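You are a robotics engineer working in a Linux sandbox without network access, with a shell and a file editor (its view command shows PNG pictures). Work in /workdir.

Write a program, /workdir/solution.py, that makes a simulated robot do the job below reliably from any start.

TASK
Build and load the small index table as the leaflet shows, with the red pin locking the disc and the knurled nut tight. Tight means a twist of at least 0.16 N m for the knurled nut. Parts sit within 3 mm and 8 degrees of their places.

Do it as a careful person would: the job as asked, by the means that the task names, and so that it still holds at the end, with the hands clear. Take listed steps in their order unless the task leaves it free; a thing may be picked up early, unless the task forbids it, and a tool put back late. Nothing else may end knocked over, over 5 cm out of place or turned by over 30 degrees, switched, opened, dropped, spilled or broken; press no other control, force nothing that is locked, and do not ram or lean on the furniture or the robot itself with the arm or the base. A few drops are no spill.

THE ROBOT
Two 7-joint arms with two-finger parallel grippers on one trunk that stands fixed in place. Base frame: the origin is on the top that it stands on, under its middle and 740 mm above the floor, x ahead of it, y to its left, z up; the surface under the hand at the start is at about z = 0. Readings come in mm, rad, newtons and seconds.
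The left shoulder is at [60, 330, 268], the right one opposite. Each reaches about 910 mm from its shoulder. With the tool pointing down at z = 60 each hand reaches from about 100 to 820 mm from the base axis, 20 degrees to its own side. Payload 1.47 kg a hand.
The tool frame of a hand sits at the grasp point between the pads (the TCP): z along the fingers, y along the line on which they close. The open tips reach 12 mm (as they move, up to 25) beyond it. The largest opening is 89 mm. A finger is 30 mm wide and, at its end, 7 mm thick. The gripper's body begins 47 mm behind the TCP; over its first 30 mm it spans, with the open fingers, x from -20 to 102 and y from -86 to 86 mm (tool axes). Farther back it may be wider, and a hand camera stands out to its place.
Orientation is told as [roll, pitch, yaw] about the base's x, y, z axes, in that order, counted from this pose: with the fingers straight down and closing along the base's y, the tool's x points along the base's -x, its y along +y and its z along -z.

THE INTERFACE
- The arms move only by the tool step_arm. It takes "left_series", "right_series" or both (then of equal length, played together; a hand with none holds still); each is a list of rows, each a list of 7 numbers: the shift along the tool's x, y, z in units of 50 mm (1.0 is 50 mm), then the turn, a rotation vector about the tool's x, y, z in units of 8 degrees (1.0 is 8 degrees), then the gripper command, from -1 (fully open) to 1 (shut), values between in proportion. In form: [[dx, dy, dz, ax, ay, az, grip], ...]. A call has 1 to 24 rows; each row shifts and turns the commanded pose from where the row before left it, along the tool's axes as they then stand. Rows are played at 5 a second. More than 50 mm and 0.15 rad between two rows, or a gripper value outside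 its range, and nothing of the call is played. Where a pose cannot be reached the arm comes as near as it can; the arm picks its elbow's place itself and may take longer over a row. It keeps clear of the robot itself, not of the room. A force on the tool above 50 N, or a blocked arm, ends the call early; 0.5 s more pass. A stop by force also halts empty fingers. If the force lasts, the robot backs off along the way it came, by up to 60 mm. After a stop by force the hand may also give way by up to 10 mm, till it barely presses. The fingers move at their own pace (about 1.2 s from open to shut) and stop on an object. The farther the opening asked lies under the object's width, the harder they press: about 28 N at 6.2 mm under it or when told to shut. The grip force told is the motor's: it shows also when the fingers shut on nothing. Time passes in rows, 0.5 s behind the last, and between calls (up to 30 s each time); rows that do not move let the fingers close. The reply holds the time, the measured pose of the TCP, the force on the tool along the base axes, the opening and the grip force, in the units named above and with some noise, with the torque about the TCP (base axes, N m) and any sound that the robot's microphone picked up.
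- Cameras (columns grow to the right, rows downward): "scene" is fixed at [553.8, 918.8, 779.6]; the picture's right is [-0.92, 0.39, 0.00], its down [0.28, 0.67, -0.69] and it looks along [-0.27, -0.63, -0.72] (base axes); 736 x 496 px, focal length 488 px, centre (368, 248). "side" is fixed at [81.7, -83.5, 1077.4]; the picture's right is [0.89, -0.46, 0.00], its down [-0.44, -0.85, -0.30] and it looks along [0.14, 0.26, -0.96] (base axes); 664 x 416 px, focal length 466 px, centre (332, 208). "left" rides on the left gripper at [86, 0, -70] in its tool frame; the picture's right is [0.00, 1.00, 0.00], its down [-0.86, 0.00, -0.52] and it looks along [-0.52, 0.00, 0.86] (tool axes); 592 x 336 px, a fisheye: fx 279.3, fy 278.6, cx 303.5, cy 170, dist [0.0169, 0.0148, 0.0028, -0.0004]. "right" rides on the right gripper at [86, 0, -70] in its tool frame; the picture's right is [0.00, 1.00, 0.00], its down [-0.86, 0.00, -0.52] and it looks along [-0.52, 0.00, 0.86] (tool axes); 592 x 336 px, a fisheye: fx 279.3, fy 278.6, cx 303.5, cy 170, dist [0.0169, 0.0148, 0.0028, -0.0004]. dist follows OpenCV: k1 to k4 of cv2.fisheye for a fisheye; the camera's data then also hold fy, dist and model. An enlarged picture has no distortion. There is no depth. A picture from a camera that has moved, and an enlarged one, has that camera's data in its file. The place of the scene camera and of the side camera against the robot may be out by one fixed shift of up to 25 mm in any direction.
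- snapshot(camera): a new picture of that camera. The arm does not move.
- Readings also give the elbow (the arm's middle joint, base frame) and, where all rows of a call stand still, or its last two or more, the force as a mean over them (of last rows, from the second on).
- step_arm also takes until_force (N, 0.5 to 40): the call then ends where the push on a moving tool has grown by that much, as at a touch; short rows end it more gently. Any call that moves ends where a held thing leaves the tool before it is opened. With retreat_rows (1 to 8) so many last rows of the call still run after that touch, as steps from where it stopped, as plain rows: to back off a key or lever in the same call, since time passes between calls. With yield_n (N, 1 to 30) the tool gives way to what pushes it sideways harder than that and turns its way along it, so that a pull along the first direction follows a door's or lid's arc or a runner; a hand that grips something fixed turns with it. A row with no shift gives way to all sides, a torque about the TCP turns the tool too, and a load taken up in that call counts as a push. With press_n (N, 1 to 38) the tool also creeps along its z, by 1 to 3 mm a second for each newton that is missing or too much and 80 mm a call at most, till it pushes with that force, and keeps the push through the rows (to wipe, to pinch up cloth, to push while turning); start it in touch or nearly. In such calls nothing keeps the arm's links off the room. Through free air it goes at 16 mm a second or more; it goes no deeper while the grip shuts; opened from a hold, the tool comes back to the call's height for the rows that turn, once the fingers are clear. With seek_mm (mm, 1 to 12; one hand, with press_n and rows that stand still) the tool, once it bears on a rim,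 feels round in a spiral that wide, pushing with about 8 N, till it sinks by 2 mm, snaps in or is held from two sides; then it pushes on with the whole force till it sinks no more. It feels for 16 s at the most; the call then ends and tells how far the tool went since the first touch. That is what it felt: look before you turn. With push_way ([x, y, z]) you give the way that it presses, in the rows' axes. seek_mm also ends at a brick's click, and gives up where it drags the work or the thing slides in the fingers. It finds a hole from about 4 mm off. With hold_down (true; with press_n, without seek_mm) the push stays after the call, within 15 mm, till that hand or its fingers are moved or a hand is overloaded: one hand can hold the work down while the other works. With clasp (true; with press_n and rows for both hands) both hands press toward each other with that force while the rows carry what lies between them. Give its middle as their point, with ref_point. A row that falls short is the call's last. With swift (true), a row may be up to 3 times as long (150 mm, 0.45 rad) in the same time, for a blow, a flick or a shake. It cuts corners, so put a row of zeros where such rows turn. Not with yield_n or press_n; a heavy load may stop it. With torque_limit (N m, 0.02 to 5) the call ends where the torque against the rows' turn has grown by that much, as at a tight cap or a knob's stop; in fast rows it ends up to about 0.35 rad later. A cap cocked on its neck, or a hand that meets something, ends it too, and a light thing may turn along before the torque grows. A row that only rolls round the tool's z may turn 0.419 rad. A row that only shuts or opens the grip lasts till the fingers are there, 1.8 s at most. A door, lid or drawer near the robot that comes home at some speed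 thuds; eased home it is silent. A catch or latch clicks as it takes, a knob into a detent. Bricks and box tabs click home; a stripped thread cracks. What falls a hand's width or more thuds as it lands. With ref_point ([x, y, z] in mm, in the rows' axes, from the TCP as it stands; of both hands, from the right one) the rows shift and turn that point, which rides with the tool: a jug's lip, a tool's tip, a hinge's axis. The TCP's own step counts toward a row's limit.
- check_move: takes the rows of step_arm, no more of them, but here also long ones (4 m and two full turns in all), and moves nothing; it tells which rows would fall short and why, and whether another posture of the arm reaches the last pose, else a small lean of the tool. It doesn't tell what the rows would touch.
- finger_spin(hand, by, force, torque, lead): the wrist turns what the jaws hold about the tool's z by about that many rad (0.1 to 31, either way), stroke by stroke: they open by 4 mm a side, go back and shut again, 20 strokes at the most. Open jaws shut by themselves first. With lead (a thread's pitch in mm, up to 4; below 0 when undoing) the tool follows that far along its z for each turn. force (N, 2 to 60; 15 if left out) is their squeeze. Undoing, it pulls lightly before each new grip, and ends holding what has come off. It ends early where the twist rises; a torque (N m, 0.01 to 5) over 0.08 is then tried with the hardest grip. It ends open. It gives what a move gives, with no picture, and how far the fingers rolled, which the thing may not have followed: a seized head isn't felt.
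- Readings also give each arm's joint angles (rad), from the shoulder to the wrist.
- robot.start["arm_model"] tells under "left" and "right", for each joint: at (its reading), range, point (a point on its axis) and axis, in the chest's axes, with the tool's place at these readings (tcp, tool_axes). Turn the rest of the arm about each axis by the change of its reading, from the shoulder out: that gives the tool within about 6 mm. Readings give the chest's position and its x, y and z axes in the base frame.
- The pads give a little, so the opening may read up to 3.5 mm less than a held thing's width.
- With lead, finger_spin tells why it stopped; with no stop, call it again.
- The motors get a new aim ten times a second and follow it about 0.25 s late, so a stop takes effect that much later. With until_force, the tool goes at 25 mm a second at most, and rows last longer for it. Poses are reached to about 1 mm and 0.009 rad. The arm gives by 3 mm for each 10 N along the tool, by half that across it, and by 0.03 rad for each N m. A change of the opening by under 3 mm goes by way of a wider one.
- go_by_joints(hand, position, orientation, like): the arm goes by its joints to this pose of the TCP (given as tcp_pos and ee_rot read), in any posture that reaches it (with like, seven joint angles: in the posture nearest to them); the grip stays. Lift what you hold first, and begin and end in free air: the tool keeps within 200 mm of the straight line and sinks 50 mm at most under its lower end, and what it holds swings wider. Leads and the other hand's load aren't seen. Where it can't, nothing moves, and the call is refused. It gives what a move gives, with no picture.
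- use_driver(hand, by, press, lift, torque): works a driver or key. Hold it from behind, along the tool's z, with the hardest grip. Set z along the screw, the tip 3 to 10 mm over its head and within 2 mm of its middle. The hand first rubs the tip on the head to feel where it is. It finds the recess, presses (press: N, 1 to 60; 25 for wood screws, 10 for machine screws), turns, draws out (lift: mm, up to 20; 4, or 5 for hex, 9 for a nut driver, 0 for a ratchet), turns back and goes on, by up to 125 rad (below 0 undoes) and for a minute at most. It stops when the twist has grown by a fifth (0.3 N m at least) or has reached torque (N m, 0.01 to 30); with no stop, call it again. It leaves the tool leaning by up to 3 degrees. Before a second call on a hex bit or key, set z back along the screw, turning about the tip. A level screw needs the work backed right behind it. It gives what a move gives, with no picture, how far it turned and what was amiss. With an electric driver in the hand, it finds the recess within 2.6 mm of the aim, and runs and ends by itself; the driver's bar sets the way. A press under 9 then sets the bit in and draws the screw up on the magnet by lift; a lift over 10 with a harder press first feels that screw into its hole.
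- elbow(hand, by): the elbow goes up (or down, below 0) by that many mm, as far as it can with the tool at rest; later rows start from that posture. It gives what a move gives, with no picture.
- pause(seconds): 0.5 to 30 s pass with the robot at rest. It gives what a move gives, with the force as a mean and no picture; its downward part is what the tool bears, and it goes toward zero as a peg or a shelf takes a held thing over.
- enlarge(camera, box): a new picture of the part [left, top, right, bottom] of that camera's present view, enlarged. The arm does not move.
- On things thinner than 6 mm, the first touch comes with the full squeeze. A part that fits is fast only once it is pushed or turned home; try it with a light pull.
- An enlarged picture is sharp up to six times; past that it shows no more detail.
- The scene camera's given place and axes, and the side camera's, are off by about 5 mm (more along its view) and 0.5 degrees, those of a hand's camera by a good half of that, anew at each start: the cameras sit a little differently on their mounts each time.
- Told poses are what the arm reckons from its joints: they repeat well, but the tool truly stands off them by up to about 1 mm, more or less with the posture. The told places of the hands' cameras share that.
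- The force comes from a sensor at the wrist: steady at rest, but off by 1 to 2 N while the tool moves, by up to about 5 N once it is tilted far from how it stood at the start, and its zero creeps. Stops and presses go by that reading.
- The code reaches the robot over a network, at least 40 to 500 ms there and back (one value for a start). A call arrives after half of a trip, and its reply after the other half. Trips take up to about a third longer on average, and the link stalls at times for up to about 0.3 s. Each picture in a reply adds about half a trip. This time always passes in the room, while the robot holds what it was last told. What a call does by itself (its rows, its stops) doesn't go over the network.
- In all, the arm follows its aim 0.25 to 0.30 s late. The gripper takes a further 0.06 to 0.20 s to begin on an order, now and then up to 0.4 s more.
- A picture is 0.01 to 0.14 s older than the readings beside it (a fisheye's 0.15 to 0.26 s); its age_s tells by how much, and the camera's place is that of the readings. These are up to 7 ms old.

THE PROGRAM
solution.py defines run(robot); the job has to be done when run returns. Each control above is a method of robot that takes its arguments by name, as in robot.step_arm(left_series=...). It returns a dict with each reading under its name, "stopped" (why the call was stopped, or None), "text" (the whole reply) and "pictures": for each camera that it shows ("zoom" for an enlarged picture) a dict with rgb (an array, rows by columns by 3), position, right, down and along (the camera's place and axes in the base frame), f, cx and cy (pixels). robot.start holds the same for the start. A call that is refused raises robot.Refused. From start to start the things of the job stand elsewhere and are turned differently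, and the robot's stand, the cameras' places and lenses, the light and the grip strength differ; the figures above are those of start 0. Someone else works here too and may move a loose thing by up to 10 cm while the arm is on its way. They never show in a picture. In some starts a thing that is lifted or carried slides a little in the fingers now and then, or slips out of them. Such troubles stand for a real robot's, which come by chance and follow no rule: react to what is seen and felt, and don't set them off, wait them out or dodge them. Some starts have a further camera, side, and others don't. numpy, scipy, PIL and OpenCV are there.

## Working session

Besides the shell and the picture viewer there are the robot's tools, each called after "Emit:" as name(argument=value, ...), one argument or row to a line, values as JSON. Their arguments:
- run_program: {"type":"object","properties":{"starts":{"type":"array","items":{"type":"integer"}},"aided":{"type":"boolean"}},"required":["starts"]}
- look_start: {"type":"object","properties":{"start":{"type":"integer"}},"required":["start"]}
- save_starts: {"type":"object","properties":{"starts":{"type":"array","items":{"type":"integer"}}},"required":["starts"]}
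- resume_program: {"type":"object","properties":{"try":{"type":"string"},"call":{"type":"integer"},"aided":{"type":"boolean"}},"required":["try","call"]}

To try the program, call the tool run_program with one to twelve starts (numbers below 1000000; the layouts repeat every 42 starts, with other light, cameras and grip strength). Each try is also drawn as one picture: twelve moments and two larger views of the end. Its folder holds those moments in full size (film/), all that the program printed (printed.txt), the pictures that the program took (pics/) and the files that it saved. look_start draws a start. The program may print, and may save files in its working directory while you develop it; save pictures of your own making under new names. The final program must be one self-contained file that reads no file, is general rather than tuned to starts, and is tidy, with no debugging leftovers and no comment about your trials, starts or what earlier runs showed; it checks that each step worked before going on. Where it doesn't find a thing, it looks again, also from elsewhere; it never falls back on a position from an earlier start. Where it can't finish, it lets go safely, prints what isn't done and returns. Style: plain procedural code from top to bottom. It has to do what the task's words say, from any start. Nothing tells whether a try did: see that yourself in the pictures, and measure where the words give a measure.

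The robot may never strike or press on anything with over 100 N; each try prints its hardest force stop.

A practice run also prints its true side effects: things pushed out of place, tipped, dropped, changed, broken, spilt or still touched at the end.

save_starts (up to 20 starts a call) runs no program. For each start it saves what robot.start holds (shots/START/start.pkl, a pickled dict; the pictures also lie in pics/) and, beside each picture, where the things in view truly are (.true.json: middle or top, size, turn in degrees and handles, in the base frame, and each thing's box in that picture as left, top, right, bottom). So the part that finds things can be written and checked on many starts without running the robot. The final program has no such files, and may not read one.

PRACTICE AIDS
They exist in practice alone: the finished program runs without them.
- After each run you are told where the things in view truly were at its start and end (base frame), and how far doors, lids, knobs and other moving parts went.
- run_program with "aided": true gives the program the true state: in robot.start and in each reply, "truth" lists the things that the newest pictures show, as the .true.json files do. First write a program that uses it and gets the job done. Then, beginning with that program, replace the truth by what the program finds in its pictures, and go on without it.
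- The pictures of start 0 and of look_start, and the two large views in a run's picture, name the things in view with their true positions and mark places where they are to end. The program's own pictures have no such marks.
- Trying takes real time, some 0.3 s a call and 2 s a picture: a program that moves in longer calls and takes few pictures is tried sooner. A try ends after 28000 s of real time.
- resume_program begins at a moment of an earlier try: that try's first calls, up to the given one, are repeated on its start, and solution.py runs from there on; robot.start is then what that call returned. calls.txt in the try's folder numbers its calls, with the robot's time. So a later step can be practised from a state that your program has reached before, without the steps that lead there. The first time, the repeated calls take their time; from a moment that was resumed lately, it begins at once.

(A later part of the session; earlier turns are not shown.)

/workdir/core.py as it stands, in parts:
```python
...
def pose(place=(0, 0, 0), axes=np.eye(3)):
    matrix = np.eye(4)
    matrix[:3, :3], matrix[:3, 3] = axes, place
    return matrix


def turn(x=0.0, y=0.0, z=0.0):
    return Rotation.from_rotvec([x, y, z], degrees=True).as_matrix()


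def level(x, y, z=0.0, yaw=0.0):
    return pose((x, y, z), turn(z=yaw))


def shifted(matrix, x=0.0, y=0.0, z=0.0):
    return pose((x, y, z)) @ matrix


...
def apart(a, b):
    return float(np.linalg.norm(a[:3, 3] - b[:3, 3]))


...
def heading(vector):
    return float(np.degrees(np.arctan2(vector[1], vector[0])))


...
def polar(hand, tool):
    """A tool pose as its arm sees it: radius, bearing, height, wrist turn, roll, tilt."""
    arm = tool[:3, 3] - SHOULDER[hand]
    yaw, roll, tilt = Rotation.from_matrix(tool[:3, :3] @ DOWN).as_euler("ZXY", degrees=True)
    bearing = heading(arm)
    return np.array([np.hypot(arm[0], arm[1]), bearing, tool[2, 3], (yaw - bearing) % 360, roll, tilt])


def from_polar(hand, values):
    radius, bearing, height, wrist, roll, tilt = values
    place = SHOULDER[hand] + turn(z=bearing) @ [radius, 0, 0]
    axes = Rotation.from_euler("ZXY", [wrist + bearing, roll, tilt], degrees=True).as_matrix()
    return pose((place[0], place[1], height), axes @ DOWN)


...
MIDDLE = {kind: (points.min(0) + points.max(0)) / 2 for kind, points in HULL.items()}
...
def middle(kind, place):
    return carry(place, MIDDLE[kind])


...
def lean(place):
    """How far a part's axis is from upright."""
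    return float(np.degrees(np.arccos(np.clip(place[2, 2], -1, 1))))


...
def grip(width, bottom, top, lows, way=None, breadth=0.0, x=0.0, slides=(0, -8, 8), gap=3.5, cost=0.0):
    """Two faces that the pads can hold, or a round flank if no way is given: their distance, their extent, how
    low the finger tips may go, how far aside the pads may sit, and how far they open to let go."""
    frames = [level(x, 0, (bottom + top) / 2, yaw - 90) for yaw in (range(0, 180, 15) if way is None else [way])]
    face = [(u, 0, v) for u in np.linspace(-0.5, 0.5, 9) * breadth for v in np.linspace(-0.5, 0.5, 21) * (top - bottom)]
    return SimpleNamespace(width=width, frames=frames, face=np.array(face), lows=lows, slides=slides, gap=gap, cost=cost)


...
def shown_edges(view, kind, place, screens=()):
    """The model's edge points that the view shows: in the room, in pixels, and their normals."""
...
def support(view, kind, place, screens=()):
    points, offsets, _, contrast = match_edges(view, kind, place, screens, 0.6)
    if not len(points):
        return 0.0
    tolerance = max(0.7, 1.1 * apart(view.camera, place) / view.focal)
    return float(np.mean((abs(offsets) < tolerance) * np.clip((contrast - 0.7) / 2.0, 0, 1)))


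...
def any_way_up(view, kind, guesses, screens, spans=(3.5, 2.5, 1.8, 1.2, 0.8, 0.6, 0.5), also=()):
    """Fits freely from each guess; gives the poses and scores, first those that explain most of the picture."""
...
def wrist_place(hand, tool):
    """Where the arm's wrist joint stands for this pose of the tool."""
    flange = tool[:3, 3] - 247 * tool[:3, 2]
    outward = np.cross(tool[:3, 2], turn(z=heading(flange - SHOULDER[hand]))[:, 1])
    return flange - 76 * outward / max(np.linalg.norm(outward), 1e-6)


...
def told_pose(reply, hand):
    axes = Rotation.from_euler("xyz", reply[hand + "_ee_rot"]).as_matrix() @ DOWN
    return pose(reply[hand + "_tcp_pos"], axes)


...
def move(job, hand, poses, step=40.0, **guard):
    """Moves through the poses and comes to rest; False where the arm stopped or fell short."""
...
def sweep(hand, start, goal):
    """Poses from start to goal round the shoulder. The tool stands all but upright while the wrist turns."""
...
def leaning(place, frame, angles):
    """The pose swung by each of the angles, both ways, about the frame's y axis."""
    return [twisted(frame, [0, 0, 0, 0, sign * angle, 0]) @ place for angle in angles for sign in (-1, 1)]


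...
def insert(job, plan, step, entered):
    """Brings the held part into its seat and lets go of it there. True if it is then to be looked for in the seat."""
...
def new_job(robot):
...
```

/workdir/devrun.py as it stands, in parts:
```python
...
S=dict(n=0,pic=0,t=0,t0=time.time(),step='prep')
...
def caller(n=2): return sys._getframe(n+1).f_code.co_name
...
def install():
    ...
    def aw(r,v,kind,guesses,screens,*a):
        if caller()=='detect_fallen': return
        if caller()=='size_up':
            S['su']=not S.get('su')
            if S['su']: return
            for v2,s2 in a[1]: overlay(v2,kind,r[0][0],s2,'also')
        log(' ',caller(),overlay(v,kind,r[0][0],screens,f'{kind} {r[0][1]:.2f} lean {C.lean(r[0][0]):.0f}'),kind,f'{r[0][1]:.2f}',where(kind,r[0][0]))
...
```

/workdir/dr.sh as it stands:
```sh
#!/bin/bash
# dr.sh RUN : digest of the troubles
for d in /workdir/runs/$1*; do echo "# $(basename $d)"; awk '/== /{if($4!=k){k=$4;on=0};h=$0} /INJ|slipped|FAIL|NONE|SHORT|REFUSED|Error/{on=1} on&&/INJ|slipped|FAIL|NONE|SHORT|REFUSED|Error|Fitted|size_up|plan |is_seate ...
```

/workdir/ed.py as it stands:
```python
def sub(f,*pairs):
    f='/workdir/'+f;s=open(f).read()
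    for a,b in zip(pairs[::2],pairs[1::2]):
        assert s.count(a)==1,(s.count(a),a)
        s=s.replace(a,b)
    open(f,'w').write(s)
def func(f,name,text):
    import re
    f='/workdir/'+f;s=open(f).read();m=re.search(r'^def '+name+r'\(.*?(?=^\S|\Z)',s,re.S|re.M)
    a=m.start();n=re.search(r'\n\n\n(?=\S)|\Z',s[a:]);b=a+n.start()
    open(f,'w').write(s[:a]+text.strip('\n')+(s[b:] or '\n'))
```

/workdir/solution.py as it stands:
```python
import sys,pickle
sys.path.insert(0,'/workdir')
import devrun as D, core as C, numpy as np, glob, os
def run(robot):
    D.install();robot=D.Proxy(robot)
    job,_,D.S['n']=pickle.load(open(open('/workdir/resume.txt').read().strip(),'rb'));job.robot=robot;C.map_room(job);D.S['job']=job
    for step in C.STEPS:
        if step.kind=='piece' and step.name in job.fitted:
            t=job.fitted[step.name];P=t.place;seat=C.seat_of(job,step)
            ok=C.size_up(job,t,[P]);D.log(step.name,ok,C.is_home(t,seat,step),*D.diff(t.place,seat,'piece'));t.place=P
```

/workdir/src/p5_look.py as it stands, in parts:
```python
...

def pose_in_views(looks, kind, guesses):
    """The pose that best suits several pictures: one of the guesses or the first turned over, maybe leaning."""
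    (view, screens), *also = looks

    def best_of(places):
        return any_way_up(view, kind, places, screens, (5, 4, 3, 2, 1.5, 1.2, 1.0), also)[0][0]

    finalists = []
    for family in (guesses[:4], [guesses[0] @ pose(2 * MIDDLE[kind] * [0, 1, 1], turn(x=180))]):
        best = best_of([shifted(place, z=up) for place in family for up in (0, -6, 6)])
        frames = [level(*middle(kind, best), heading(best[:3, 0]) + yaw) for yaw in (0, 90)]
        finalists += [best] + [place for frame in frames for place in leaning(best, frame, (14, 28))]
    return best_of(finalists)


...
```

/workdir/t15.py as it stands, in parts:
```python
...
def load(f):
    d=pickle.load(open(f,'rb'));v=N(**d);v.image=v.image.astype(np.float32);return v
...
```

```bash
cd /workdir && cat > t16.py <<'E'
from t15 import *
import time
V=[load(f'runs/026_start131/v{n:03d}_1.pkl') for n in (6,4,5)]
g=min((P for k,P,s in V[0].things if k=='piece'),key=lambda P:C.apart(P,V[0].place));k='piece'
looks=[(v,v.screens) for v in V];I=[]
def merit(P,s): return (s-.65)*np.sqrt(sum(len(C.shown_edges(v,k,P,sc)[0]) for v,sc in looks))
for up in (0,3,6):
  for yaw in (0,90):
    b=C.shifted(g,z=up)
    for a,P in zip((-14,14,-28,28),C.leaning(b,C.level(*C.middle(k,b),C.heading(b[:3,0])+yaw),(14,28))):
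        P,s=C.any_way_up(V[0],k,[P],V[0].screens,(5,4,3,2,1.5,1.2,1.0),looks[1:])[0];print(up,yaw,a,C.middle(k,P),round(C.lean(P)),round(s,2),round(merit(P,s),2));I.append((merit(P,s),P))
P=max(I,key=lambda e:e[0])[1]
cv2.imwrite('pics/ov.png',np.hstack([cv2.resize(cv2.imread('runs/026_start131/v001.jpg')*0+(lambda im:im)(np.array([cv2.circle(im:=np.clip(v.image*1.3,0,255).astype(np.uint8),(0,0),1,0)]+[cv2.circle(im,tuple(int(x) for x in p),1,(255,0,255),-1) for p in C.shown_edges(v,k,P,v.screens)[1]])[-1]),(450,450)) for v in V])[...,::-1])
print(merit(V[0].place,.81))
E
OMP_NUM_THREADS=1 python3 t16.py
```

```text
0 0 -14 [325.05 472.42  72.9 ] 8 0.7 0.84
0 0 14 [323.47 468.1   75.27] 20 0.94 5.36
0 0 -28 [322.69 472.14  68.75] 10 0.65 0.0
0 0 28 [323.52 468.27  74.91] 23 0.92 4.83
0 90 -14 [323.15 471.98  68.52] 15 0.7 0.66
0 90 14 [325.37 472.34  73.11] 9 0.68 0.55
0 90 -28 [322.03 471.97  69.93] 34 0.54 -1.87
0 90 28 [325.03 471.87  71.27] 13 0.64 -0.18
3 0 -14 [325.23 472.36  72.83] 8 0.68 0.52
3 0 14 [323.48 468.1   75.26] 20 0.94 5.36
3 0 -28 [324.26 471.95  68.5 ] 20 0.6 -0.81
3 0 28 [323.47 468.09  75.27] 20 0.94 5.33
3 90 -14 [323.47 472.12  69.01] 14 0.69 0.64
3 90 14 [325.24 472.33  72.87] 8 0.68 0.47
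3 90 -28 [321.62 472.15  74.87] 32 0.56 -1.71
3 90 28 [325.99 471.89  72.03] 27 0.58 -1.23
6 0 -14 [325.24 472.37  72.9 ] 8 0.68 0.55
6 0 14 [323.48 468.1   75.27] 20 0.95 5.41
6 0 -28 [322.8  467.97  73.78] 30 0.61 -0.61
6 0 28 [323.41 468.15  75.41] 20 0.95 5.55
6 90 -14 [325.18 472.38  72.9 ] 7 0.7 0.78
6 90 14 [325.23 472.35  72.82] 8 0.69 0.74
6 90 -28 [323.56 470.78  79.2 ] 26 0.58 -1.44
6 90 28 [324.64 473.04  75.89] 6 0.64 -0.2
2.3839463081202146
```

View /workdir/pics/ov.png

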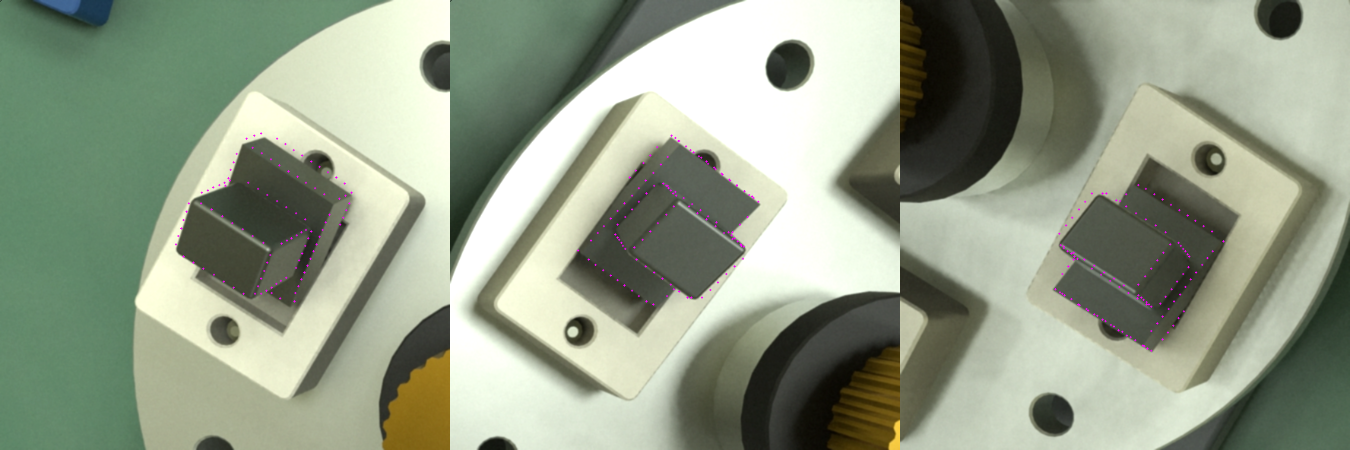

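```bash
cd /workdir && cat > e.py <<'E'
from ed import *
func('src/p5_look.py','pose_in_views','''
def pose_in_views(looks, kind, guesses):
    """The pose that best suits several pictures: one of the guesses or the first turned over, maybe leaning."""
    (view, screens), *also = looks
    best, over = guesses[0], guesses[0] @ pose(2 * MIDDLE[kind] * [0, 1, 1], turn(x=180))
    guesses = [shifted(place, z=up) for place in [*guesses[:4], over] for up in (0, -6, 6)]
    for _ in range(2):
        frames = [level(*middle(kind, best), heading(best[:3, 0]) + yaw) for yaw in (0, 90)]
        guesses += [place for frame in frames for place in leaning(best, frame, (14, 28))]
        best = any_way_up(view, kind, guesses, screens, (5, 4, 3, 2, 1.5, 1.2, 1.0), also)[0][0]
        guesses = [best]
    return best
''')
sub('devrun.py',"if caller()=='size_up':\n            S['su']","if caller()=='pose_in_views':\n            S['su']")
sub('dr.sh',"size_up|plan","size_up|pose_in|plan")
E
python3 e.py && python3 build.py && cat > t16.py <<'E'
from t15 import *
import time
for ns in ((6,4,5),(3,1,2)):
    V=[load(f'runs/026_start131/v{n:03d}_1.pkl') for n in ns]
    g=min((P for k,P,s in V[0].things if k=='piece'),key=lambda P:C.apart(P,V[0].place))
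    t=time.time();P=C.pose_in_views([(v,v.screens) for v in V],'piece',[g]);print(C.middle('piece',P),C.lean(P),[round(C.support(v,'piece',P,v.screens),2) for v in V],time.time()-t)
E
OMP_NUM_THREADS=1 python3 t16.py; for d in runs/025_start*; do echo "# $d $(grep -c slipped $d/log.txt) slips"; grep -E "FAIL|NONE|SHORT|REFUSED|slipped" $d/log.txt | sed -E 's/ +/ /g' | cut -c1-90 | tr '\n' '|' | cut -c1-700; echo; done
```

```text
[323.41 468.15  75.41] 20.534582214736226 [0.93, 0.99, 0.95] 1.4934444427490234
[261.72 421.2   71.79] 1.032336079663638 [0.89, 1.0, 0.87] 1.486203670501709
# runs/025_start127 0 slips
[249 561s] FAIL insert|[253 568s] FAIL take|[317 712s] FAIL insert|[325 731s] FAIL take|

# runs/025_start129 0 slips
[206 418s] FAIL take|[213 427s] FAIL take|

# runs/025_start131 0 slips

# runs/025_start132 0 slips
[169 380s] FAIL take|[252 554s] FAIL insert|[270 596s] MOVE SHORT left [306. -55. 129. 219. 0. 78.] [372. -55. 206. 219. 0. 78.] [ 0.2|[276 613s] FAIL insert|[309 682s] MOVE SHORT right [380. -75. 330. 180. 0. 0.] [432. 65. 140. 159. -0. 78.] [-0.4|

# runs/025_start133 2 slips
[157 329s] MOVE SHORT left [422. -59. 136. 66. 0. -12.] [287. 5. 65. 159. -0. -12.] [-0.36|[157 329s] PRINT The spacer slipped out of the fingers.|[159 332s] FAIL insert|[211 418s] MOVE SHORT left [374. -59. 184. 126. 0. 0.] [346. -35. 114. 186. -0. 0.] [-0.25|[211 418s] PRINT The disc slipped out of the fingers.|[213 421s] FAIL insert|

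# runs/025_start134 2 slips
[48 110s] MOVE SHORT right [483. 68. 239. 51. 0. 0.] [481. 68. 240. 51. 0. 0.] [-0.58 -0.6|[250 489s] FAIL take|[277 528s] MOVE SHORT left [343. -53. 117. 198. 0. 0.] [385. -25. 78. 240. -0. 0.] [-1.47 |[277 528s] PRINT The cover slipped out of the fingers.|[279 531s] FAIL insert|[505 1063s] MOVE SHORT right [443. 56. 155. 209. 0. -12.] [305. 38. 176. 196. 0. -12.] [-0|[505 1063s] PRINT The piece slipped out of the fingers.|[507 1066s] FAIL insert|

# runs/025_start137 1 slips
[172 269s] FAIL take|[323 559s] MOVE SHORT right [269. 50. 130. 130. 0. 78.] [304. 50. 165. 130. 0. 78.] [ 0.58|[329 577s] FAIL insert|[367 665s] MOVE SHORT left [489. -53. 117. 68. 0. 0.] [406. -49. 115. 69. 0. -0.] [ 0.27 -|[367 665s] PRINT The cover slipped out of the fingers.|[369 669s] FAIL insert|

# runs/025_start140 0 slips
[212 430s] FAIL take|[515 1098s] FAIL take|[522 1108s] FAIL take|

# runs/025_start142 0 slips
[224 454s] MOVE SHORT right [343. 62. 126. 153. 0. 68.] [394. 62. 161. 153. 0. 68.] [-0.15|[225 459s] MOVE SHORT right [308. 20. 51. 87. -0. -22.] [346. 39. 192. 118. -0. 0.] [-1.4 |[227 466s] MOVE SHORT right [380. -75. 330. 180. 0. 0.] [376. -55. 312. 170. 0. 0.] [-3.06|[229 467s] REFUSED go_by_joints it found no way there; nothing moved|[230 469s] MOVE SHORT right [380. -75. 330. 180. 0. 0.] [377. -55. 316. 170. 0. 1.] [-3.06|[231 470s] MOVE SHORT right [380. -75. 330. 180. 0. 0.] [375. -56. 320. 170. 0. 1.] [-3.06|[233 471s] REFUSED go_by_joints it found no way there; nothing moved|[234 472s] MOVE SHORT right [380. -75. 330. 180. 0. 0.] [375. -57. 323. 170. 0. 1.] [-3.06|[235 473s] MOVE 

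# runs/025_start143 3 slips
[191 447s] MOVE SHORT left [534. -58. 98. 295. -1. -1.] [534. -58. 93. 295. -1. -1.] [ 0.7|[237 542s] MOVE SHORT left [511. -60. 154. 207. 0. -22.] [296. -5. 74. 189. -0. -22.] [-0.|[237 542s] PRINT The cover slipped out of the fingers.|[239 546s] FAIL insert|[267 596s] MOVE SHORT left [507. -63. 124. 241. 0. 0.] [411. -59. 122. 231. -0. 0.] [ 0.02|[267 596s] PRINT The cover slipped out of the fingers.|[269 599s] FAIL insert|[274 617s] MOVE SHORT right [319. 55. 265. 180. 0. 20.] [361. 22. 288. 180. 0. 15.] [-0.32|[329 719s] MOVE SHORT left [539. -53. 125. 81. 0. -0.] [481. -53. 124. 81. 0. 0.] [-0.26 0|[329 719s] PRINT The nut slipped out of the fingers.|[331 722s] FAIL insert|

# runs/025_start144 5 slips
[112 264s] MOVE SHORT left [296. -19. 178. 65. 0. -0.] [277. 22. 96. 150. -0. -0.] [-0.73 |[112 264s] PRINT The bush slipped out of the fingers.|[114 268s] FAIL insert|[139 306s] PRINT The bush slipped out of the fingers.|[351 707s] FAIL take|[356 710s] FAIL take|[375 731s] MOVE SHORT left [554. 30. 96. 245. 0. -22.] [612. 33. 426. 118. 0. 11.] [-0.75 |[375 731s] FAIL take|[428 990s] MOVE SHORT left [117. 39. 75. 133. 0. -22.] [140. 40. 74. 133. -0. -22.] [-0.62|[429 994s] FAIL take|[521 1184s] MOVE SHORT left [399. 39. 49. 171. -0. 0.] [392. 33. 83. 168. -0. -0.] [-0.24 |[521 1184s] PRINT The nest slipped out of the fingers.|[551 1222s] MOVE SHORT left [127. -39. 107. 220. 0. -12.] [351. 6.

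# runs/025_start145 0 slips
```

```bash
cd /workdir && awk '{n=substr($1,2)+0} n>=205 && n<=275' runs/025_start142/log.txt | sed -E -e 's/ +/ /g' -e 's/\[ /[/g' | cut -c1-210
```

```text
[205 418s] sink to 12 left 11.6 xy [-0.77 -0.33] F [-0.4 -0.1 -0.1]
[206 422s] stop: stopped in row 15 (right hand): as much as [-0.3 -0.3 0.8] w 21.6 
[206 422s] sink to -4 left 0.4 xy [-0.17 -0.33] F [-0.3 -0.3 0.8]
[208 425s] == 5 red pin
[210 425s] check: right hand would fall short: row 23 (row 23: the arm would meet the robot's body; short by 16.0 mm and 0.0 rad
[212 425s] plan pin [340. -200. 11.] right relay=False w=22 pick [306. 20. 87. -22.] c=0.0 drop [343. 62. 153. 68.] c=0.0 price=2.4 held=[-39.3 37.4]
[216 434s] take v022 pin 0.90 [1.89 -0.41 0.35] [-0. -0. 0.1]
[218 440s] sink to 0 left -0.5 xy [-0.49 0.05] F [0.1 -0.1 0.5]
[220 442s] grip [-0.86 -0.02 -1.1 ] [0. -0. 0.06] w 22.0
[224 454s] MOVE SHORT right [343. 62. 126. 153. 0. 68.] [394. 62. 161. 153. 0. 68.] [-0.15 -1.91 1.39 2.93 -1.02 -0.93 2.49] None
[225 459s] MOVE SHORT right [308. 20. 51. 87. -0. -22.] [346. 39. 192. 118. -0. 0.] [-1.4 -1.24 1.24 2.15 -2.02 -1.65 3.06] None
[227 466s] MOVE SHORT right [380. -75. 330. 180. 0. 0.] [376. -55. 312. 170. 0. 0.] [-3.06 -0.56 1.58 1.64 -2.58 -1.5 2.77] None
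[229 467s] REFUSED go_by_joints it found no way there; nothing moved
[230 469s] MOVE SHORT right [380. -75. 330. 180. 0. 0.] [377. -55. 316. 170. 0. 1.] [-3.06 -0.56 1.57 1.64 -2.58 -1.5 2.77] None
[231 470s] MOVE SHORT right [380. -75. 330. 180. 0. 0.] [375. -56. 320. 170. 0. 1.] [-3.06 -0.6 1.5 1.64 -2.54 -1.53 2.71] None
[233 471s] REFUSED go_by_joints it found no way there; nothing moved
[234 472s] MOVE SHORT right [380. -75. 330. 180. 0. 0.] [375. -57. 323. 170. 0. 1.] [-3.06 -0.54 1.56 1.63 -2.6 -1.51 2.77] None
[235 473s] MOVE SHORT right [380. -75. 330. 180. 0. 0.] [374. -57. 324. 171. 0. 1.] [-3.06 -0.57 1.52 1.63 -2.56 -1.52 2.73] None
[237 475s] REFUSED go_by_joints it found no way there; nothing moved
[238 476s] MOVE SHORT right [380. -75. 330. 180. 0. 0.] [374. -57. 325. 171. 0. 2.] [-3.05 -0.52 1.56 1.63 -2.62 -1.5 2.78] None
[239 477s] MOVE SHORT right [380. -75. 330. 180. 0. 0.] [373. -57. 327. 171. 0. 2.] [-3.06 -0.56 1.51 1.63 -2.57 -1.52 2.73] None
[241 479s] REFUSED go_by_joints it found no way there; nothing moved
[242 480s] MOVE SHORT right [380. -75. 330. 180. 0. 0.] [373. -57. 327. 171. 0. 2.] [-3.06 -0.52 1.56 1.62 -2.62 -1.5 2.77] None
[243 484s] MOVE SHORT right [308. 20. 51. 87. -0. -22.] [324. 2. 113. 107. -0. -17.] [-2.23 -1.2 1.54 2.26 -1.9 -1.66 3.06] None
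[244 485s] MOVE SHORT right [308. 20. 51. 87. -0. -22.] [320. 3. 112. 106. -0. -17.] [-2.2 -1.2 1.54 2.29 -1.89 -1.65 3.06] None
[245 490s] sink to 12 left 11.7 xy [31.2 -86.18] F [0. 0. 0.2]
[246 493s] stop: stopped in row 13 (right hand): as much as [-0.1 0.2 0.9] w 22.0 
[246 493s] sink to -4 left 2.4 xy [31.1 -85.78] F [-0.1 0.2 0.9]
[248 496s] FAIL insert
[248 496s] == 5 red pin
[249 501s] MOVE SHORT right [380. -75. 330. 180. 0. 0.] [367. -54. 268. 160. -1. -4.] [-3.06 -0.66 1.57 1.76 -2.49 -1.49 2.81] None
[256 507s] plan pin [372. -289. 11.] right relay=True w=22 pick [318. 5. 283. 0.] c=1.5 drop [644. 56. 231. 0.] c=0.2 price=3.8 held=[41.1 16.1] to [415. 220. 10.8] lean 90
[260 517s] take v023 pin 0.98 [2.17 -0.92 0.16] [-0. -0. 1.24]
[262 522s] sink to 0 left 0.5 xy [-0.12 -0.45] F [-0.2 -0.2 -0.2]
[264 524s] grip [0.86 -0.01 0. ] [0. 0. -0.03] w 21.6
[268 536s] sink to 12 left 10.6 xy [-0.29 -0.89] F [-0.4 -0.2 -0.1]
[269 540s] stop: stopped in row 14 (right hand): as much as [-0.6 -0.5 0.5] w 21.6 
[269 540s] sink to -4 left 0.2 xy [-0.09 -0.09] F [-0.6 -0.5 0.5]
[271 542s] == 5 red pin
```

```bash
cd /workdir && awk '{n=substr($1,2)+0} n>=225 && n<=335' runs/025_start132/log.txt | grep -v -e 'check:' -e 'stop: stopped' | sed -E -e 's/ +/ /g' -e 's/\[ /[/g' | cut -c1-190
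```

```text
[226 494s] sink to 12 left 11.5 xy [-0.04 -0.08] F [-0.4 0.3 0.3]
[227 498s] sink to -4 left 0.7 xy [-0.24 0.32] F [-0.4 0.5 0.9]
[229 501s] == 5 red pin
[231 501s] plan pin [445. -50. 11.] right relay=False w=22 pick [473. 34. 84. -12.] c=0.0 drop [432. 65. 159. 78.] c=1.8 price=3.1 held=[-41.4 27.9]
[235 510s] take v029 pin 0.94 [-0.06 -0.07 0.34] [-0. -0. 0.19]
[237 516s] sink to 0 left -0.1 xy [-0.1 -0.18] F [-0.4 0. 0.8]
[239 518s] grip [-0.78 -0.06 -0.56] [-0. -0. -0.05] w 22.1
[244 532s] held v030 1.00 [0.12 0. 0.02] [-0. -0.01 -0. ] w 22.1
[244 532s] measure_seat v030 disc 1.00 [0.44 -1.02 0.02] [0. -0. 0.62]
[246 536s] sink to 31 left 39.1 xy [0.52 0.78] F [1. -0.6 3.2]
[249 547s] sink to 12 left 12.2 xy [-0.48 -0.47] F [-0.3 0. 0.3]
[250 550s] sink to -4 left 0.6 xy [0.32 -0.67] F [-0.4 0. 1.1]
[252 554s] FAIL insert
[252 554s] == 5 red pin
[258 564s] plan pin [445. -51. 11.] left relay=False w=22 pick [569. -46. 163. -12.] c=0.0 drop [306. -55. 219. 78.] c=0.7 price=4.8 held=[-49.2 29.6]
[262 577s] take v031 pin 0.94 [0.17 -0.74 0.56] [-0. -0. -0.4]
[264 582s] sink to 0 left -0.5 xy [-0.72 0.18] F [-0.4 -0.3 0.3]
[266 584s] grip [0.12 -0.34 -1.19] [-0. 0. 0.29] w 21.4
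[270 596s] MOVE SHORT left [306. -55. 129. 219. 0. 78.] [372. -55. 206. 219. 0. 78.] [0.24 -1.12 1.25 2.94 -1.18 0.23 2.39] None
[273 606s] sink to 12 left 12.4 xy [0.95 -0.74] F [-0.3 -0.3 0.3]
[274 610s] sink to -4 left 0.8 xy [1.35 -1.34] F [-0.5 -0.2 1.1]
[276 613s] FAIL insert
[276 613s] == 5 red pin
[283 627s] plan pin [447. -53. 11.] right relay=False w=22 pick [473. 33. 84. -12.] c=0.0 drop [432. 65. 159. 78.] c=4.8 price=6.5 held=[-41.4 27.9]
[287 637s] take v032 pin 0.94 [1.3 0.39 0.22] [-0. -0. 0.46]
[289 643s] sink to 0 left -0.1 xy [0.56 -0.3 ] F [-0.6 0.1 0.5]
[291 645s] grip [-1.19 -0.05 -0.36] [0. -0. -0.05] w 21.4
[296 658s] held v033 1.00 [0.06 0.01 0. ] [0. -0.01 -0. ] w 21.4
[296 658s] measure_seat v033 disc 1.00 [0.35 -1.15 0.06] [0. -0. 0.57]
[298 662s] sink to 31 left 30.6 xy [0.44 -0.4 ] F [1. -0.4 3.2]
[299 666s] sink to -2 left 22.1 xy [-0.36 -0.8 ] F [1.2 -0.3 4.5]
[300 666s] held v034 1.00 [0.02 0.01 -0.01] [-0. -0.01 -0. ] w 21.4
[301 674s] step_arm it sank and bears again, or is held from two sides | since the first touch: [1.3, 1.4, -23.8] [243.1, 60.9, 74.4]
[302 675s] sink to -2 left -1.8 xy [1.04 0.39] F [0.9 -0.5 4.5]
[303 675s] held v035 1.00 [-0. -0.01 -0. ] [-0. -0. -0.] w 21.4
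[308 681s] is_seated v036 pin 0.94 [0.7 -0.37 -0.45] [-0.11 0.12 -0. ]
[308 681s] PRINT Fitted: red pin
[308 681s] == 6 hub cover
[309 682s] MOVE SHORT right [380. -75. 330. 180. 0. 0.] [432. 65. 140. 159. -0. 78.] [-0.46 -1.12 2.17 2.9 0.62 -0.97 1.02] None
[316 705s] plan cover [316. 546. 5.] left relay=False w=48 pick [335. 40. 245. 0.] c=0.0 drop [319. -40. 235. 0.] c=0.0 price=1.4 held=[-0. 24.5]
[319 711s] take v037 cover 0.99 [1.54 -0.29 0.52] [-0. -0. -0.]
[321 716s] sink to 0 left 0.1 xy [0.12 0.01] F [-0.1 -0.1 0.3]
[323 718s] grip [-0.37 -0.33 0.24] [-0. 0. -0.09] w 47.5
[327 726s] held v038 0.99 [-0.04 0.02 -0.05] [-0. 0.02 -0. ] w 47.5
[327 726s] measure_seat v038 base 0.97 [-0.55 0.21 -0. ] [0. -0. 0.21]
[329 731s] sink to 31 left 31.5 xy [0.14 0.29] F [-0.3 -0.4 0. ]
[330 736s] sink to -2 left 0.3 xy [0.34 0.09] F [-0.2 -0.3 0.7]
[335 742s] is_seated v039 cover 1.00 [0.43 -0.31 0.65] [0.03 -0.06 -0. ]
[335 742s] PRINT Fitted: hub cover
[335 742s] == 7 knurled nut
```

```bash
cd /workdir && cat > stat2.py <<'E'
import re,glob,sys,numpy as np,core as C
out=[]
for f in sorted(glob.glob('runs/02[345]*/log.txt')):
    for blk in open(f).read().split(' == ')[1:]:
        m=re.findall(r'plan (\w+) .*?(left|right) relay=(\w+) w=[\d.]+ pick \[(.*?)\] c=([\d.]+) drop \[(.*?)\] c=([\d.]+) price=([\d.]+)',blk)
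        if not m or 'FAIL take' in blk or 'INJ' in blk or 'slipped' in blk: continue
        k,h,rel,p,pc,d,dc,pr=m[-1];d=np.array(d.split(),float)
        if abs(d[3])<46: continue
        T=C.from_polar(h,[d[0],d[1],80,d[2],0,d[3]]);fl=T[:3,3]-247*T[:3,2]-C.SHOULDER[h]
        out.append((np.hypot(*fl[:2]),f[5:-8],k,h,d,dc,pr,'SHORT'*('SHORT' in blk),'FAIL'*('FAIL' in blk),round(np.linalg.norm(C.wrist_place(h,C.shifted(T,z=70))-C.SHOULDER[h]))))
for o in sorted(out,key=lambda o:o[0]): print(round(o[0]),*o[1:])
E
python3 stat2.py
```

```text
171 023_start58 pin right [347.  62. 153.  78.] 0.4 4.5   190
174 025_start142 pin right [343.  62. 153.  68.] 0.0 2.4 SHORT FAIL 147
188 025_start142 pin left [369. -64. 205.  68.] 0.0 2.8   168
192 023_start52 pin left [190. -10. 129.  78.] 0.8 4.6 SHORT FAIL 168
193 025_start132 pin left [306. -55. 219.  78.] 0.7 4.8 SHORT FAIL 131
197 023_start44 pin right [307.  55. 140.  68.] 1.6 4.4   126
206 025_start134 pin right [351.  60. 145.  78.] 0.4 2.1   196
207 023_start50 pin right [352.  60. 145.  78.] 0.4 2.1   197
214 025_start140 pin right [271.  49. 131.  78.] 0.1 3.8   170
217 025_start137 pin right [269.  50. 130.  78.] 0.1 3.7 SHORT FAIL 175
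224 025_start132 pin right [432.  65. 159.  78.] 1.8 3.1  FAIL 246
224 025_start132 pin right [432.  65. 159.  78.] 4.8 6.5   246
228 024_start88 sensor right [471.  65. 183.  81.] 0.0 4.5   265
231 023_start48 pin right [432.  65. 160.  68.] 0.0 2.4   216
235 024_start88 nut right [285.  23. 127.  68.] 0.0 8.3   170
240 023_start54 pin left [191. -51. 249.  68.] 0.4 2.8   205
249 024_start98 pin left [475. -67. 187.  68.] 0.0 3.4   240
254 023_start61 pin right [480.  73. 173.  68.] 0.4 7.2   245
257 024_start94 sensor left [207. -22. 291. -81.] 0.0 5.6  FAIL 240
265 024_start97 bush left [229. -48. 108.  64.] 0.0 7.0   221
272 023_start57 pin right [254.  34.  71. -58.] 1.0 5.3   219
279 024_start101 bush right [403.  78. 222.  68.] 0.0 7.6   224
289 023_start49 pin left [338. -56. 123.  78.] 0.4 2.1   234
289 025_start133 pin left [338. -56. 123.  78.] 0.4 2.1   234
303 025_start127 pin left [293. -65. 108.  58.] 3.4 8.1  FAIL 245
329 025_start129 pin right [362.  53.  64. -58.] 0.0 7.9   257
332 025_start131 pin left [188.  40.  75.  68.] 0.0 2.4   302
335 024_start89 pin left [187.  40.  73.  68.] 0.0 2.4   306
345 023_start50 bush left [290. -67.  97.  66.] 0.0 7.6  FAIL 300
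348 024_start93 bush left [290. -66.  96.  66.] 0.0 5.7   304
356 024_start93 piece left [290. -66.  96.  76.] 1.0 13.9   327
367 024_start93 pin right [298.  49. 269. -58.] 0.5 4.4   318
369 024_start88 piece left [384. -22. 112.  76.] 1.0 9.0   316
369 023_start53 pin right [283.  50. 264. -58.] 0.8 4.8   324
369 025_start137 pin right [283.  51. 264. -58.] 0.4 4.3   324
372 023_start42 pin left [250. -43. 282.  68.] 0.4 3.1   339
373 024_start94 sensor left [220. -33. 107. -80.] 0.0 5.0  FAIL 357
375 024_start93 sensor left [510. -58. 136.  80.] 0.0 5.1 SHORT  368
380 024_start102 sensor left [271. -21.  97. -72.] 0.0 3.1  FAIL 349
382 024_start88 nut right [184.  52. 308.  76.] 3.3 18.2   362
391 024_start94 sensor left [223. -22.  66.  80.] 0.0 5.1   376
394 023_start61 bush left [392.  44. 106.  64.] 0.0 7.3   330
395 024_start101 pin right [281.  39.  79.  68.] 0.0 2.8   360
395 025_start143 pin right [281.  39.  79.  68.] 0.0 2.8   360
402 023_start52 pin left [218. -10. 220. -58.] 0.0 7.6   368
405 023_start50 bush left [174. -66. 336.  76.] 5.3 12.5 SHORT  387
406 024_start101 bush left [275. -71.  71.  64.] 0.0 12.7   369
413 025_start145 pin left [243. -56. 302.  68.] 3.8 10.2   383
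426 024_start97 nut left [292. -41.  71.  68.] 0.0 5.2   392
437 024_start87 pin left [404. -57.  99.  78.] 0.4 1.7   402
440 024_start88 sensor right [483.  63.  65. -81.] 0.0 5.0  FAIL 376
447 024_start102 sensor left [282. -21. 127. -61.] 0.0 7.1   411
478 024_start94 nest left [378.  11.  79.  68.] 1.0 6.3   439
484 024_start94 nest left [377.  11.  79.  76.] 3.0 10.3   457
496 024_start88 pin right [455.  59. 265.  78.] 1.4 5.0 SHORT  461
496 024_start102 pin right [580.  63. 238.  78.] 0.4 1.7   445
520 024_start98 bush right [424.  78. 282.  66.] 0.0 6.7   477
529 024_start94 nut left [408.  19.  71.  68.] 0.0 4.2   492
531 024_start93 piece right [425.  77. 283.  74.] 3.0 8.8   500
560 023_start60 pin right [581.  63. 253.  78.] 0.4 1.7   496
562 025_start144 pin right [583.  63. 253.  78.] 0.0 1.3   498
579 025_start127 pin right [410.  72. 316.  58.] 5.2 9.5  FAIL 540
581 024_start97 nut right [487.  77. 283.  66.] 2.1 13.9   536
```

```bash
cd /workdir && sed -n '225,232p' runs/025_start142/calls.txt | cut -c1-150; cat > sol_x.py <<'E'
import sys,pickle
sys.path.insert(0,'/workdir')
import core as C, numpy as np
np.set_printoptions(precision=2,suppress=True)
def run(robot):
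    h='right'
    def show(t,r): print(t,C.polar(h,C.told_pose(r,h)).round(),np.array(r[h+'_joint angles']),np.array(r[h+'_elbow']).round())
    def gj(vals,like=True):
        g=C.from_polar(h,vals);a=C.Rotation.from_matrix(g[:3,:3]@C.DOWN).as_euler('xyz')
        L=list(C.PARK_JOINTS)
        try: r=robot.go_by_joints(hand=h,position=g[:3,3].tolist(),orientation=a.tolist(),**(dict(like=L) if like else {}));show(f'gj {vals} {like}',r);return True
        except robot.Refused as e: print('refused',vals,like)
    show('start',robot.start)
    show('elbow',robot.elbow(hand=h,by=250))
    gj([380,-75,330,180,0,0]) or gj([380,-30,330,180,0,0]) or gj([480,-30,400,180,0,0]) or gj([480,-60,450,180,0,-30]) or gj([380,-75,330,180,0,0],False)
    gj([380,-75,330,180,0,0])
E
cp sol_x.py solution.py
```

```text
225 459.4 s step_arm
226 465.0 s step_arm
227 465.9 s step_arm
228 467.2 s step_arm
229 468.6 s step_arm
230 469.7 s step_arm
231 471.0 s step_arm
232 472.3 s step_arm
```

Emit:
resume_program(
  try="025_start142",
  call=228,
)

```text
start 142: the program ran to its end; ended at 470 s after 7 calls; force stops 0; side effects: ix pin is still touched; picture: runs/027_start142/film.png
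truly, at the start (base frame, mm): index table base middle [284.0, 21.0, 66.0], turned -85.0 degrees; thrust bearing middle [74.0, 136.0, 7.0], turned 39.0 degrees; spindle spacer middle [102.0, -9.0, 8.0], turned -175.0 degrees; lock block middle [221.0, 195.0, 10.0], turned 122.0 degrees; lock bush middle [359.0, 183.0, 11.0], turned -63.0 degrees; index disc middle [411.0, 445.0, 11.0], turned 89.0 degrees; hub cover middle [294.0, 307.0, 5.0], turned -166.0 degrees; nest block middle [313.0, -312.0, 7.0], turned 24.0 degrees; test piece middle [197.0, -283.0, 11.0], turned 74.0 degrees; nest block middle [106.0, -98.0, 7.0], turned 96.0 degrees; test piece middle [412.0, -139.0, 11.0], turned 130.0 degrees; nest block middle [130.0, -239.0, 7.0], turned -20.0 degrees; test piece middle [411.0, 122.0, 11.0], turned -150.0 degrees; nest block middle [163.0, -162.0, 7.0], turned 9.0 degrees; test piece middle [521.0, -255.0, 11.0], turned 22.0 degrees; sensor arm middle [452.0, -50.0, 13.0], turned -94.0 degrees
truly, at the end (base frame, mm): index table base middle [284.0, 21.0, 66.0], turned -85.0 degrees; thrust bearing middle [281.0, 41.0, 22.0], turned 49.0 degrees; spindle spacer middle [282.0, 40.0, 37.0], turned 146.0 degrees; lock block middle [237.0, -13.0, 25.0], turned 5.0 degrees; lock bush middle [236.0, -12.0, 32.0], turned -133.0 degrees; index disc middle [282.0, 41.0, 56.0], turned 5.0 degrees; hub cover middle [294.0, 307.0, 5.0], turned -166.0 degrees; nest block middle [313.0, -312.0, 7.0], turned 24.0 degrees; test piece middle [197.0, -283.0, 11.0], turned 74.0 degrees; nest block middle [106.0, -98.0, 7.0], turned 96.0 degrees; test piece middle [412.0, -139.0, 11.0], turned 130.0 degrees; nest block middle [130.0, -239.0, 7.0], turned -20.0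 degrees; test piece middle [411.0, 122.0, 11.0], turned -150.0 degrees; nest block middle [163.0, -162.0, 7.0], turned 9.0 degrees; test piece middle [521.0, -255.0, 11.0], turned 22.0 degrees; sensor arm middle [452.0, -50.0, 13.0], turned -94.0 degrees
start [376. -55. 312. 170.   0.   0.] [-3.06 -0.56  1.58  1.64 -2.58 -1.5   2.77] [ 220. -370.  516.]
elbow [376. -55. 312. 170.   0.   0.] [-3.06 -0.56  1.58  1.64 -2.58 -1.5   2.77] [ 220. -370.  516.]
refused [380, -75, 330, 180, 0, 0] True
refused [380, -30, 330, 180, 0, 0] True
refused [480, -30, 400, 180, 0, 0] True
refused [480, -60, 450, 180, 0, -30] True
refused [380, -75, 330, 180, 0, 0] False
refused [380, -75, 330, 180, 0, 0] True
```

```bash
cd /workdir && python3 - <<'E'
s=open('sol_x.py').read()
s=s[:s.index("    show('elbow'")]+'''    any(gj(v) for v in ([620,-60,380,180,0,60],[600,-45,400,180,0,80],[520,-30,400,180,0,45],[650,-75,330,180,0,40],[400,30,400,180,0,0],[300,-100,450,180,0,0]))
    gj([380,-75,330,180,0,0])
'''
open('sol_x.py','w').write(s)
E
cp sol_x.py solution.py
```

```text
(no output)
```

Emit:
resume_program(
  try="025_start142",
  call=228,
)

```text
start 142: the program ran to its end; ended at 469 s after 7 calls; force stops 0; side effects: ix pin is still touched; picture: runs/028_start142/film.png
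truly, at the start (base frame, mm): index table base middle [284.0, 21.0, 66.0], turned -85.0 degrees; thrust bearing middle [74.0, 136.0, 7.0], turned 39.0 degrees; spindle spacer middle [102.0, -9.0, 8.0], turned -175.0 degrees; lock block middle [221.0, 195.0, 10.0], turned 122.0 degrees; lock bush middle [359.0, 183.0, 11.0], turned -63.0 degrees; index disc middle [411.0, 445.0, 11.0], turned 89.0 degrees; hub cover middle [294.0, 307.0, 5.0], turned -166.0 degrees; nest block middle [313.0, -312.0, 7.0], turned 24.0 degrees; test piece middle [197.0, -283.0, 11.0], turned 74.0 degrees; nest block middle [106.0, -98.0, 7.0], turned 96.0 degrees; test piece middle [412.0, -139.0, 11.0], turned 130.0 degrees; nest block middle [130.0, -239.0, 7.0], turned -20.0 degrees; test piece middle [411.0, 122.0, 11.0], turned -150.0 degrees; nest block middle [163.0, -162.0, 7.0], turned 9.0 degrees; test piece middle [521.0, -255.0, 11.0], turned 22.0 degrees; sensor arm middle [452.0, -50.0, 13.0], turned -94.0 degrees
truly, at the end (base frame, mm): index table base middle [284.0, 21.0, 66.0], turned -85.0 degrees; thrust bearing middle [281.0, 41.0, 22.0], turned 49.0 degrees; lock block middle [237.0, -13.0, 25.0], turned 5.0 degrees; lock bush middle [236.0, -12.0, 32.0], turned -133.0 degrees; index disc middle [282.0, 41.0, 56.0], turned 5.0 degrees; hub cover middle [294.0, 307.0, 5.0], turned -166.0 degrees; nest block middle [313.0, -312.0, 7.0], turned 24.0 degrees; test piece middle [197.0, -283.0, 11.0], turned 74.0 degrees; nest block middle [106.0, -98.0, 7.0], turned 96.0 degrees; test piece middle [412.0, -139.0, 11.0], turned 130.0 degrees; nest block middle [130.0, -239.0, 7.0], turned -20.0 degrees; test piece middle [411.0, 122.0, 11.0], turned -150.0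 degrees; nest block middle [163.0, -162.0, 7.0], turned 9.0 degrees; test piece middle [521.0, -255.0, 11.0], turned 22.0 degrees; sensor arm middle [452.0, -50.0, 13.0], turned -94.0 degrees; lock pin middle [269.0, -623.0, 284.0], turned 19.0 degrees
start [376. -55. 312. 170.   0.   0.] [-3.06 -0.56  1.58  1.64 -2.58 -1.5   2.77] [ 220. -370.  516.]
refused [620, -60, 380, 180, 0, 60] True
refused [600, -45, 400, 180, 0, 80] True
refused [520, -30, 400, 180, 0, 45] True
refused [650, -75, 330, 180, 0, 40] True
refused [400, 30, 400, 180, 0, 0] True
refused [300, -100, 450, 180, 0, 0] True
refused [380, -75, 330, 180, 0, 0] True
```

```bash
cd /workdir && grep -n -E "REFUSED|SHORT" runs/025_start142/log.txt | tail -3 | cut -c1-150; grep -n go_by runs/025_start142/calls.txt | tr '\n' ' '; python3 - <<'E'
s=open('sol_x.py').read()
s=s[:s.index("    any(gj")]+'''    job=C.new_job(robot);job.grip[h]=1.0
    for v in ([400,-35,330,180,0,0],[400,0,330,180,0,0],[400,0,330,240,0,0]):
        ok=C.move(job,h,C.sweep(h,job.aim[h],C.from_polar(h,v)));show(f'moved {ok}',job.reply)
        if gj([380,-75,330,180,0,0]) or gj(v): break
'''
open('sol_x.py','w').write(s)
E
cp sol_x.py solution.py
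```

```text
108:[244 485s]   MOVE SHORT right [308.  20.  51.  87.  -0. -22.] [320.   3. 112. 106.  -0. -17.] [-2.2  -1.2   1.54  2.29 -1.89 -1.65  3.06] None
114:[249 501s]   MOVE SHORT right [380. -75. 330. 180.   0.   0.] [367. -54. 268. 160.  -1.  -4.] [-3.06 -0.66  1.57  1.76 -2.49 -1.49  2.81] None
289:[621 1354s]   MOVE SHORT right [461.  33.  71. 234.   0.   0.] [462.  32.  69. 234.  -0.  -0.] [-0.18  0.32  0.75  2.25 -0.34  0.7  -0.69] None
1:1 3.7 s go_by_joints 2:2 7.5 s go_by_joints 11:11 25.7 s go_by_joints 45:45 111.3 s go_by_joints 64:64 168.8 s go_by_joints 187:187 393.6 s go_by_joints 247:247 506.8 s go_by_joints 270:270 554.8 s go_by_joints 299:299 619.6 s go_by_joints 346:346 704.7 s go_by_joints 360:360 741.7 s go_by_joints 409:409 983.7 s go_by_joints 546:546 1219.2 s go_by_joints 559:559 1249.5 s go_by_joints 613:613 1343.7 s go_by_joints 661:661 1432.9 s go_by_joints 664:664 1443.9 s go_by_joints 
```

Emit:
resume_program(
  try="025_start142",
  call=228,
)

```text
start 142: the program ran to its end; ended at 478 s after 9 calls; force stops 0; side effects: ix pin is still touched; picture: runs/029_start142/film.png
truly, at the start (base frame, mm): index table base middle [284.0, 21.0, 66.0], turned -85.0 degrees; thrust bearing middle [74.0, 136.0, 7.0], turned 39.0 degrees; spindle spacer middle [102.0, -9.0, 8.0], turned -175.0 degrees; lock block middle [221.0, 195.0, 10.0], turned 122.0 degrees; lock bush middle [359.0, 183.0, 11.0], turned -63.0 degrees; index disc middle [411.0, 445.0, 11.0], turned 89.0 degrees; hub cover middle [294.0, 307.0, 5.0], turned -166.0 degrees; nest block middle [313.0, -312.0, 7.0], turned 24.0 degrees; test piece middle [197.0, -283.0, 11.0], turned 74.0 degrees; nest block middle [106.0, -98.0, 7.0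], turned 96.0 degrees; test piece middle [412.0, -139.0, 11.0], turned 130.0 degrees; nest block middle [130.0, -239.0, 7.0], turned -20.0 degrees; test piece middle [411.0, 122.0, 11.0], turned -150.0 degrees; nest block middle [163.0, -162.0, 7.0], turned 9.0 degrees; test piece middle [521.0, -255.0, 11.0], turned 22.0 degrees; sensor arm middle [452.0, -50.0, 13.0], turned -94.0 degrees
truly, at the end (base frame, mm): index table base middle [284.0, 21.0, 66.0], turned -85.0 degrees; thrust bearing middle [281.0, 41.0, 22.0], turned 49.0 degrees; lock block middle [237.0, -13.0, 25.0], turned 5.0 degrees; lock bush middle [236.0, -12.0, 32.0], turned -133.0 degrees; index disc middle [282.0, 41.0, 56.0], turned 5.0 degrees; hub cover middle [294.0, 307.0, 5.0], turned -166.0 degrees; nest block middle [313.0, -312.0, 7.0], turned 24.0 degrees; test piece middle [197.0, -283.0, 11.0], turned 74.0 degrees; nest block middle [106.0, -98.0, 7.0], turned 96.0 degrees; test piece middle [412.0, -139.0, 11.0], turned 130.0 degrees; nest block middle [130.0, -239.0, 7.0], turned -20.0 degrees; test piece middle [411.0, 122.0, 11.0], turned -150.0 degrees; nest block middle [163.0, -162.0, 7.0], turned 9.0 degrees; test piece middle [521.0, -255.0, 11.0], turned 22.0 degrees; sensor arm middle [452.0, -50.0, 13.0], turned -94.0 degrees; lock pin middle [451.0, -345.0, 302.0], turned 145.0 degrees
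start [376. -55. 312. 170.   0.   0.] [-3.06 -0.56  1.58  1.64 -2.58 -1.5   2.77] [ 220. -370.  516.]
moved True [399. -35. 330. 180.   0.   0.] [-2.88 -0.59  1.71  1.47 -2.56 -1.58  2.62] [ 236. -336.  508.]
refused [380, -75, 330, 180, 0, 0] True
refused [400, -35, 330, 180, 0, 0] True
moved True [400.  -0. 330. 180.   0.   0.] [-2.29 -0.53  1.79  1.46 -2.62 -1.55  2.67] [ 203. -244.  514.]
refused [380, -75, 330, 180, 0, 0] True
refused [400, 0, 330, 180, 0, 0] True
moved True [400.  -0. 330. 240.  -0.   0.] [-2.4  -0.42  2.05  1.44 -2.77 -1.51  1.76] [ 196. -269.  526.]
refused [380, -75, 330, 180, 0, 0] True
refused [400, 0, 330, 240, 0, 0] True
```

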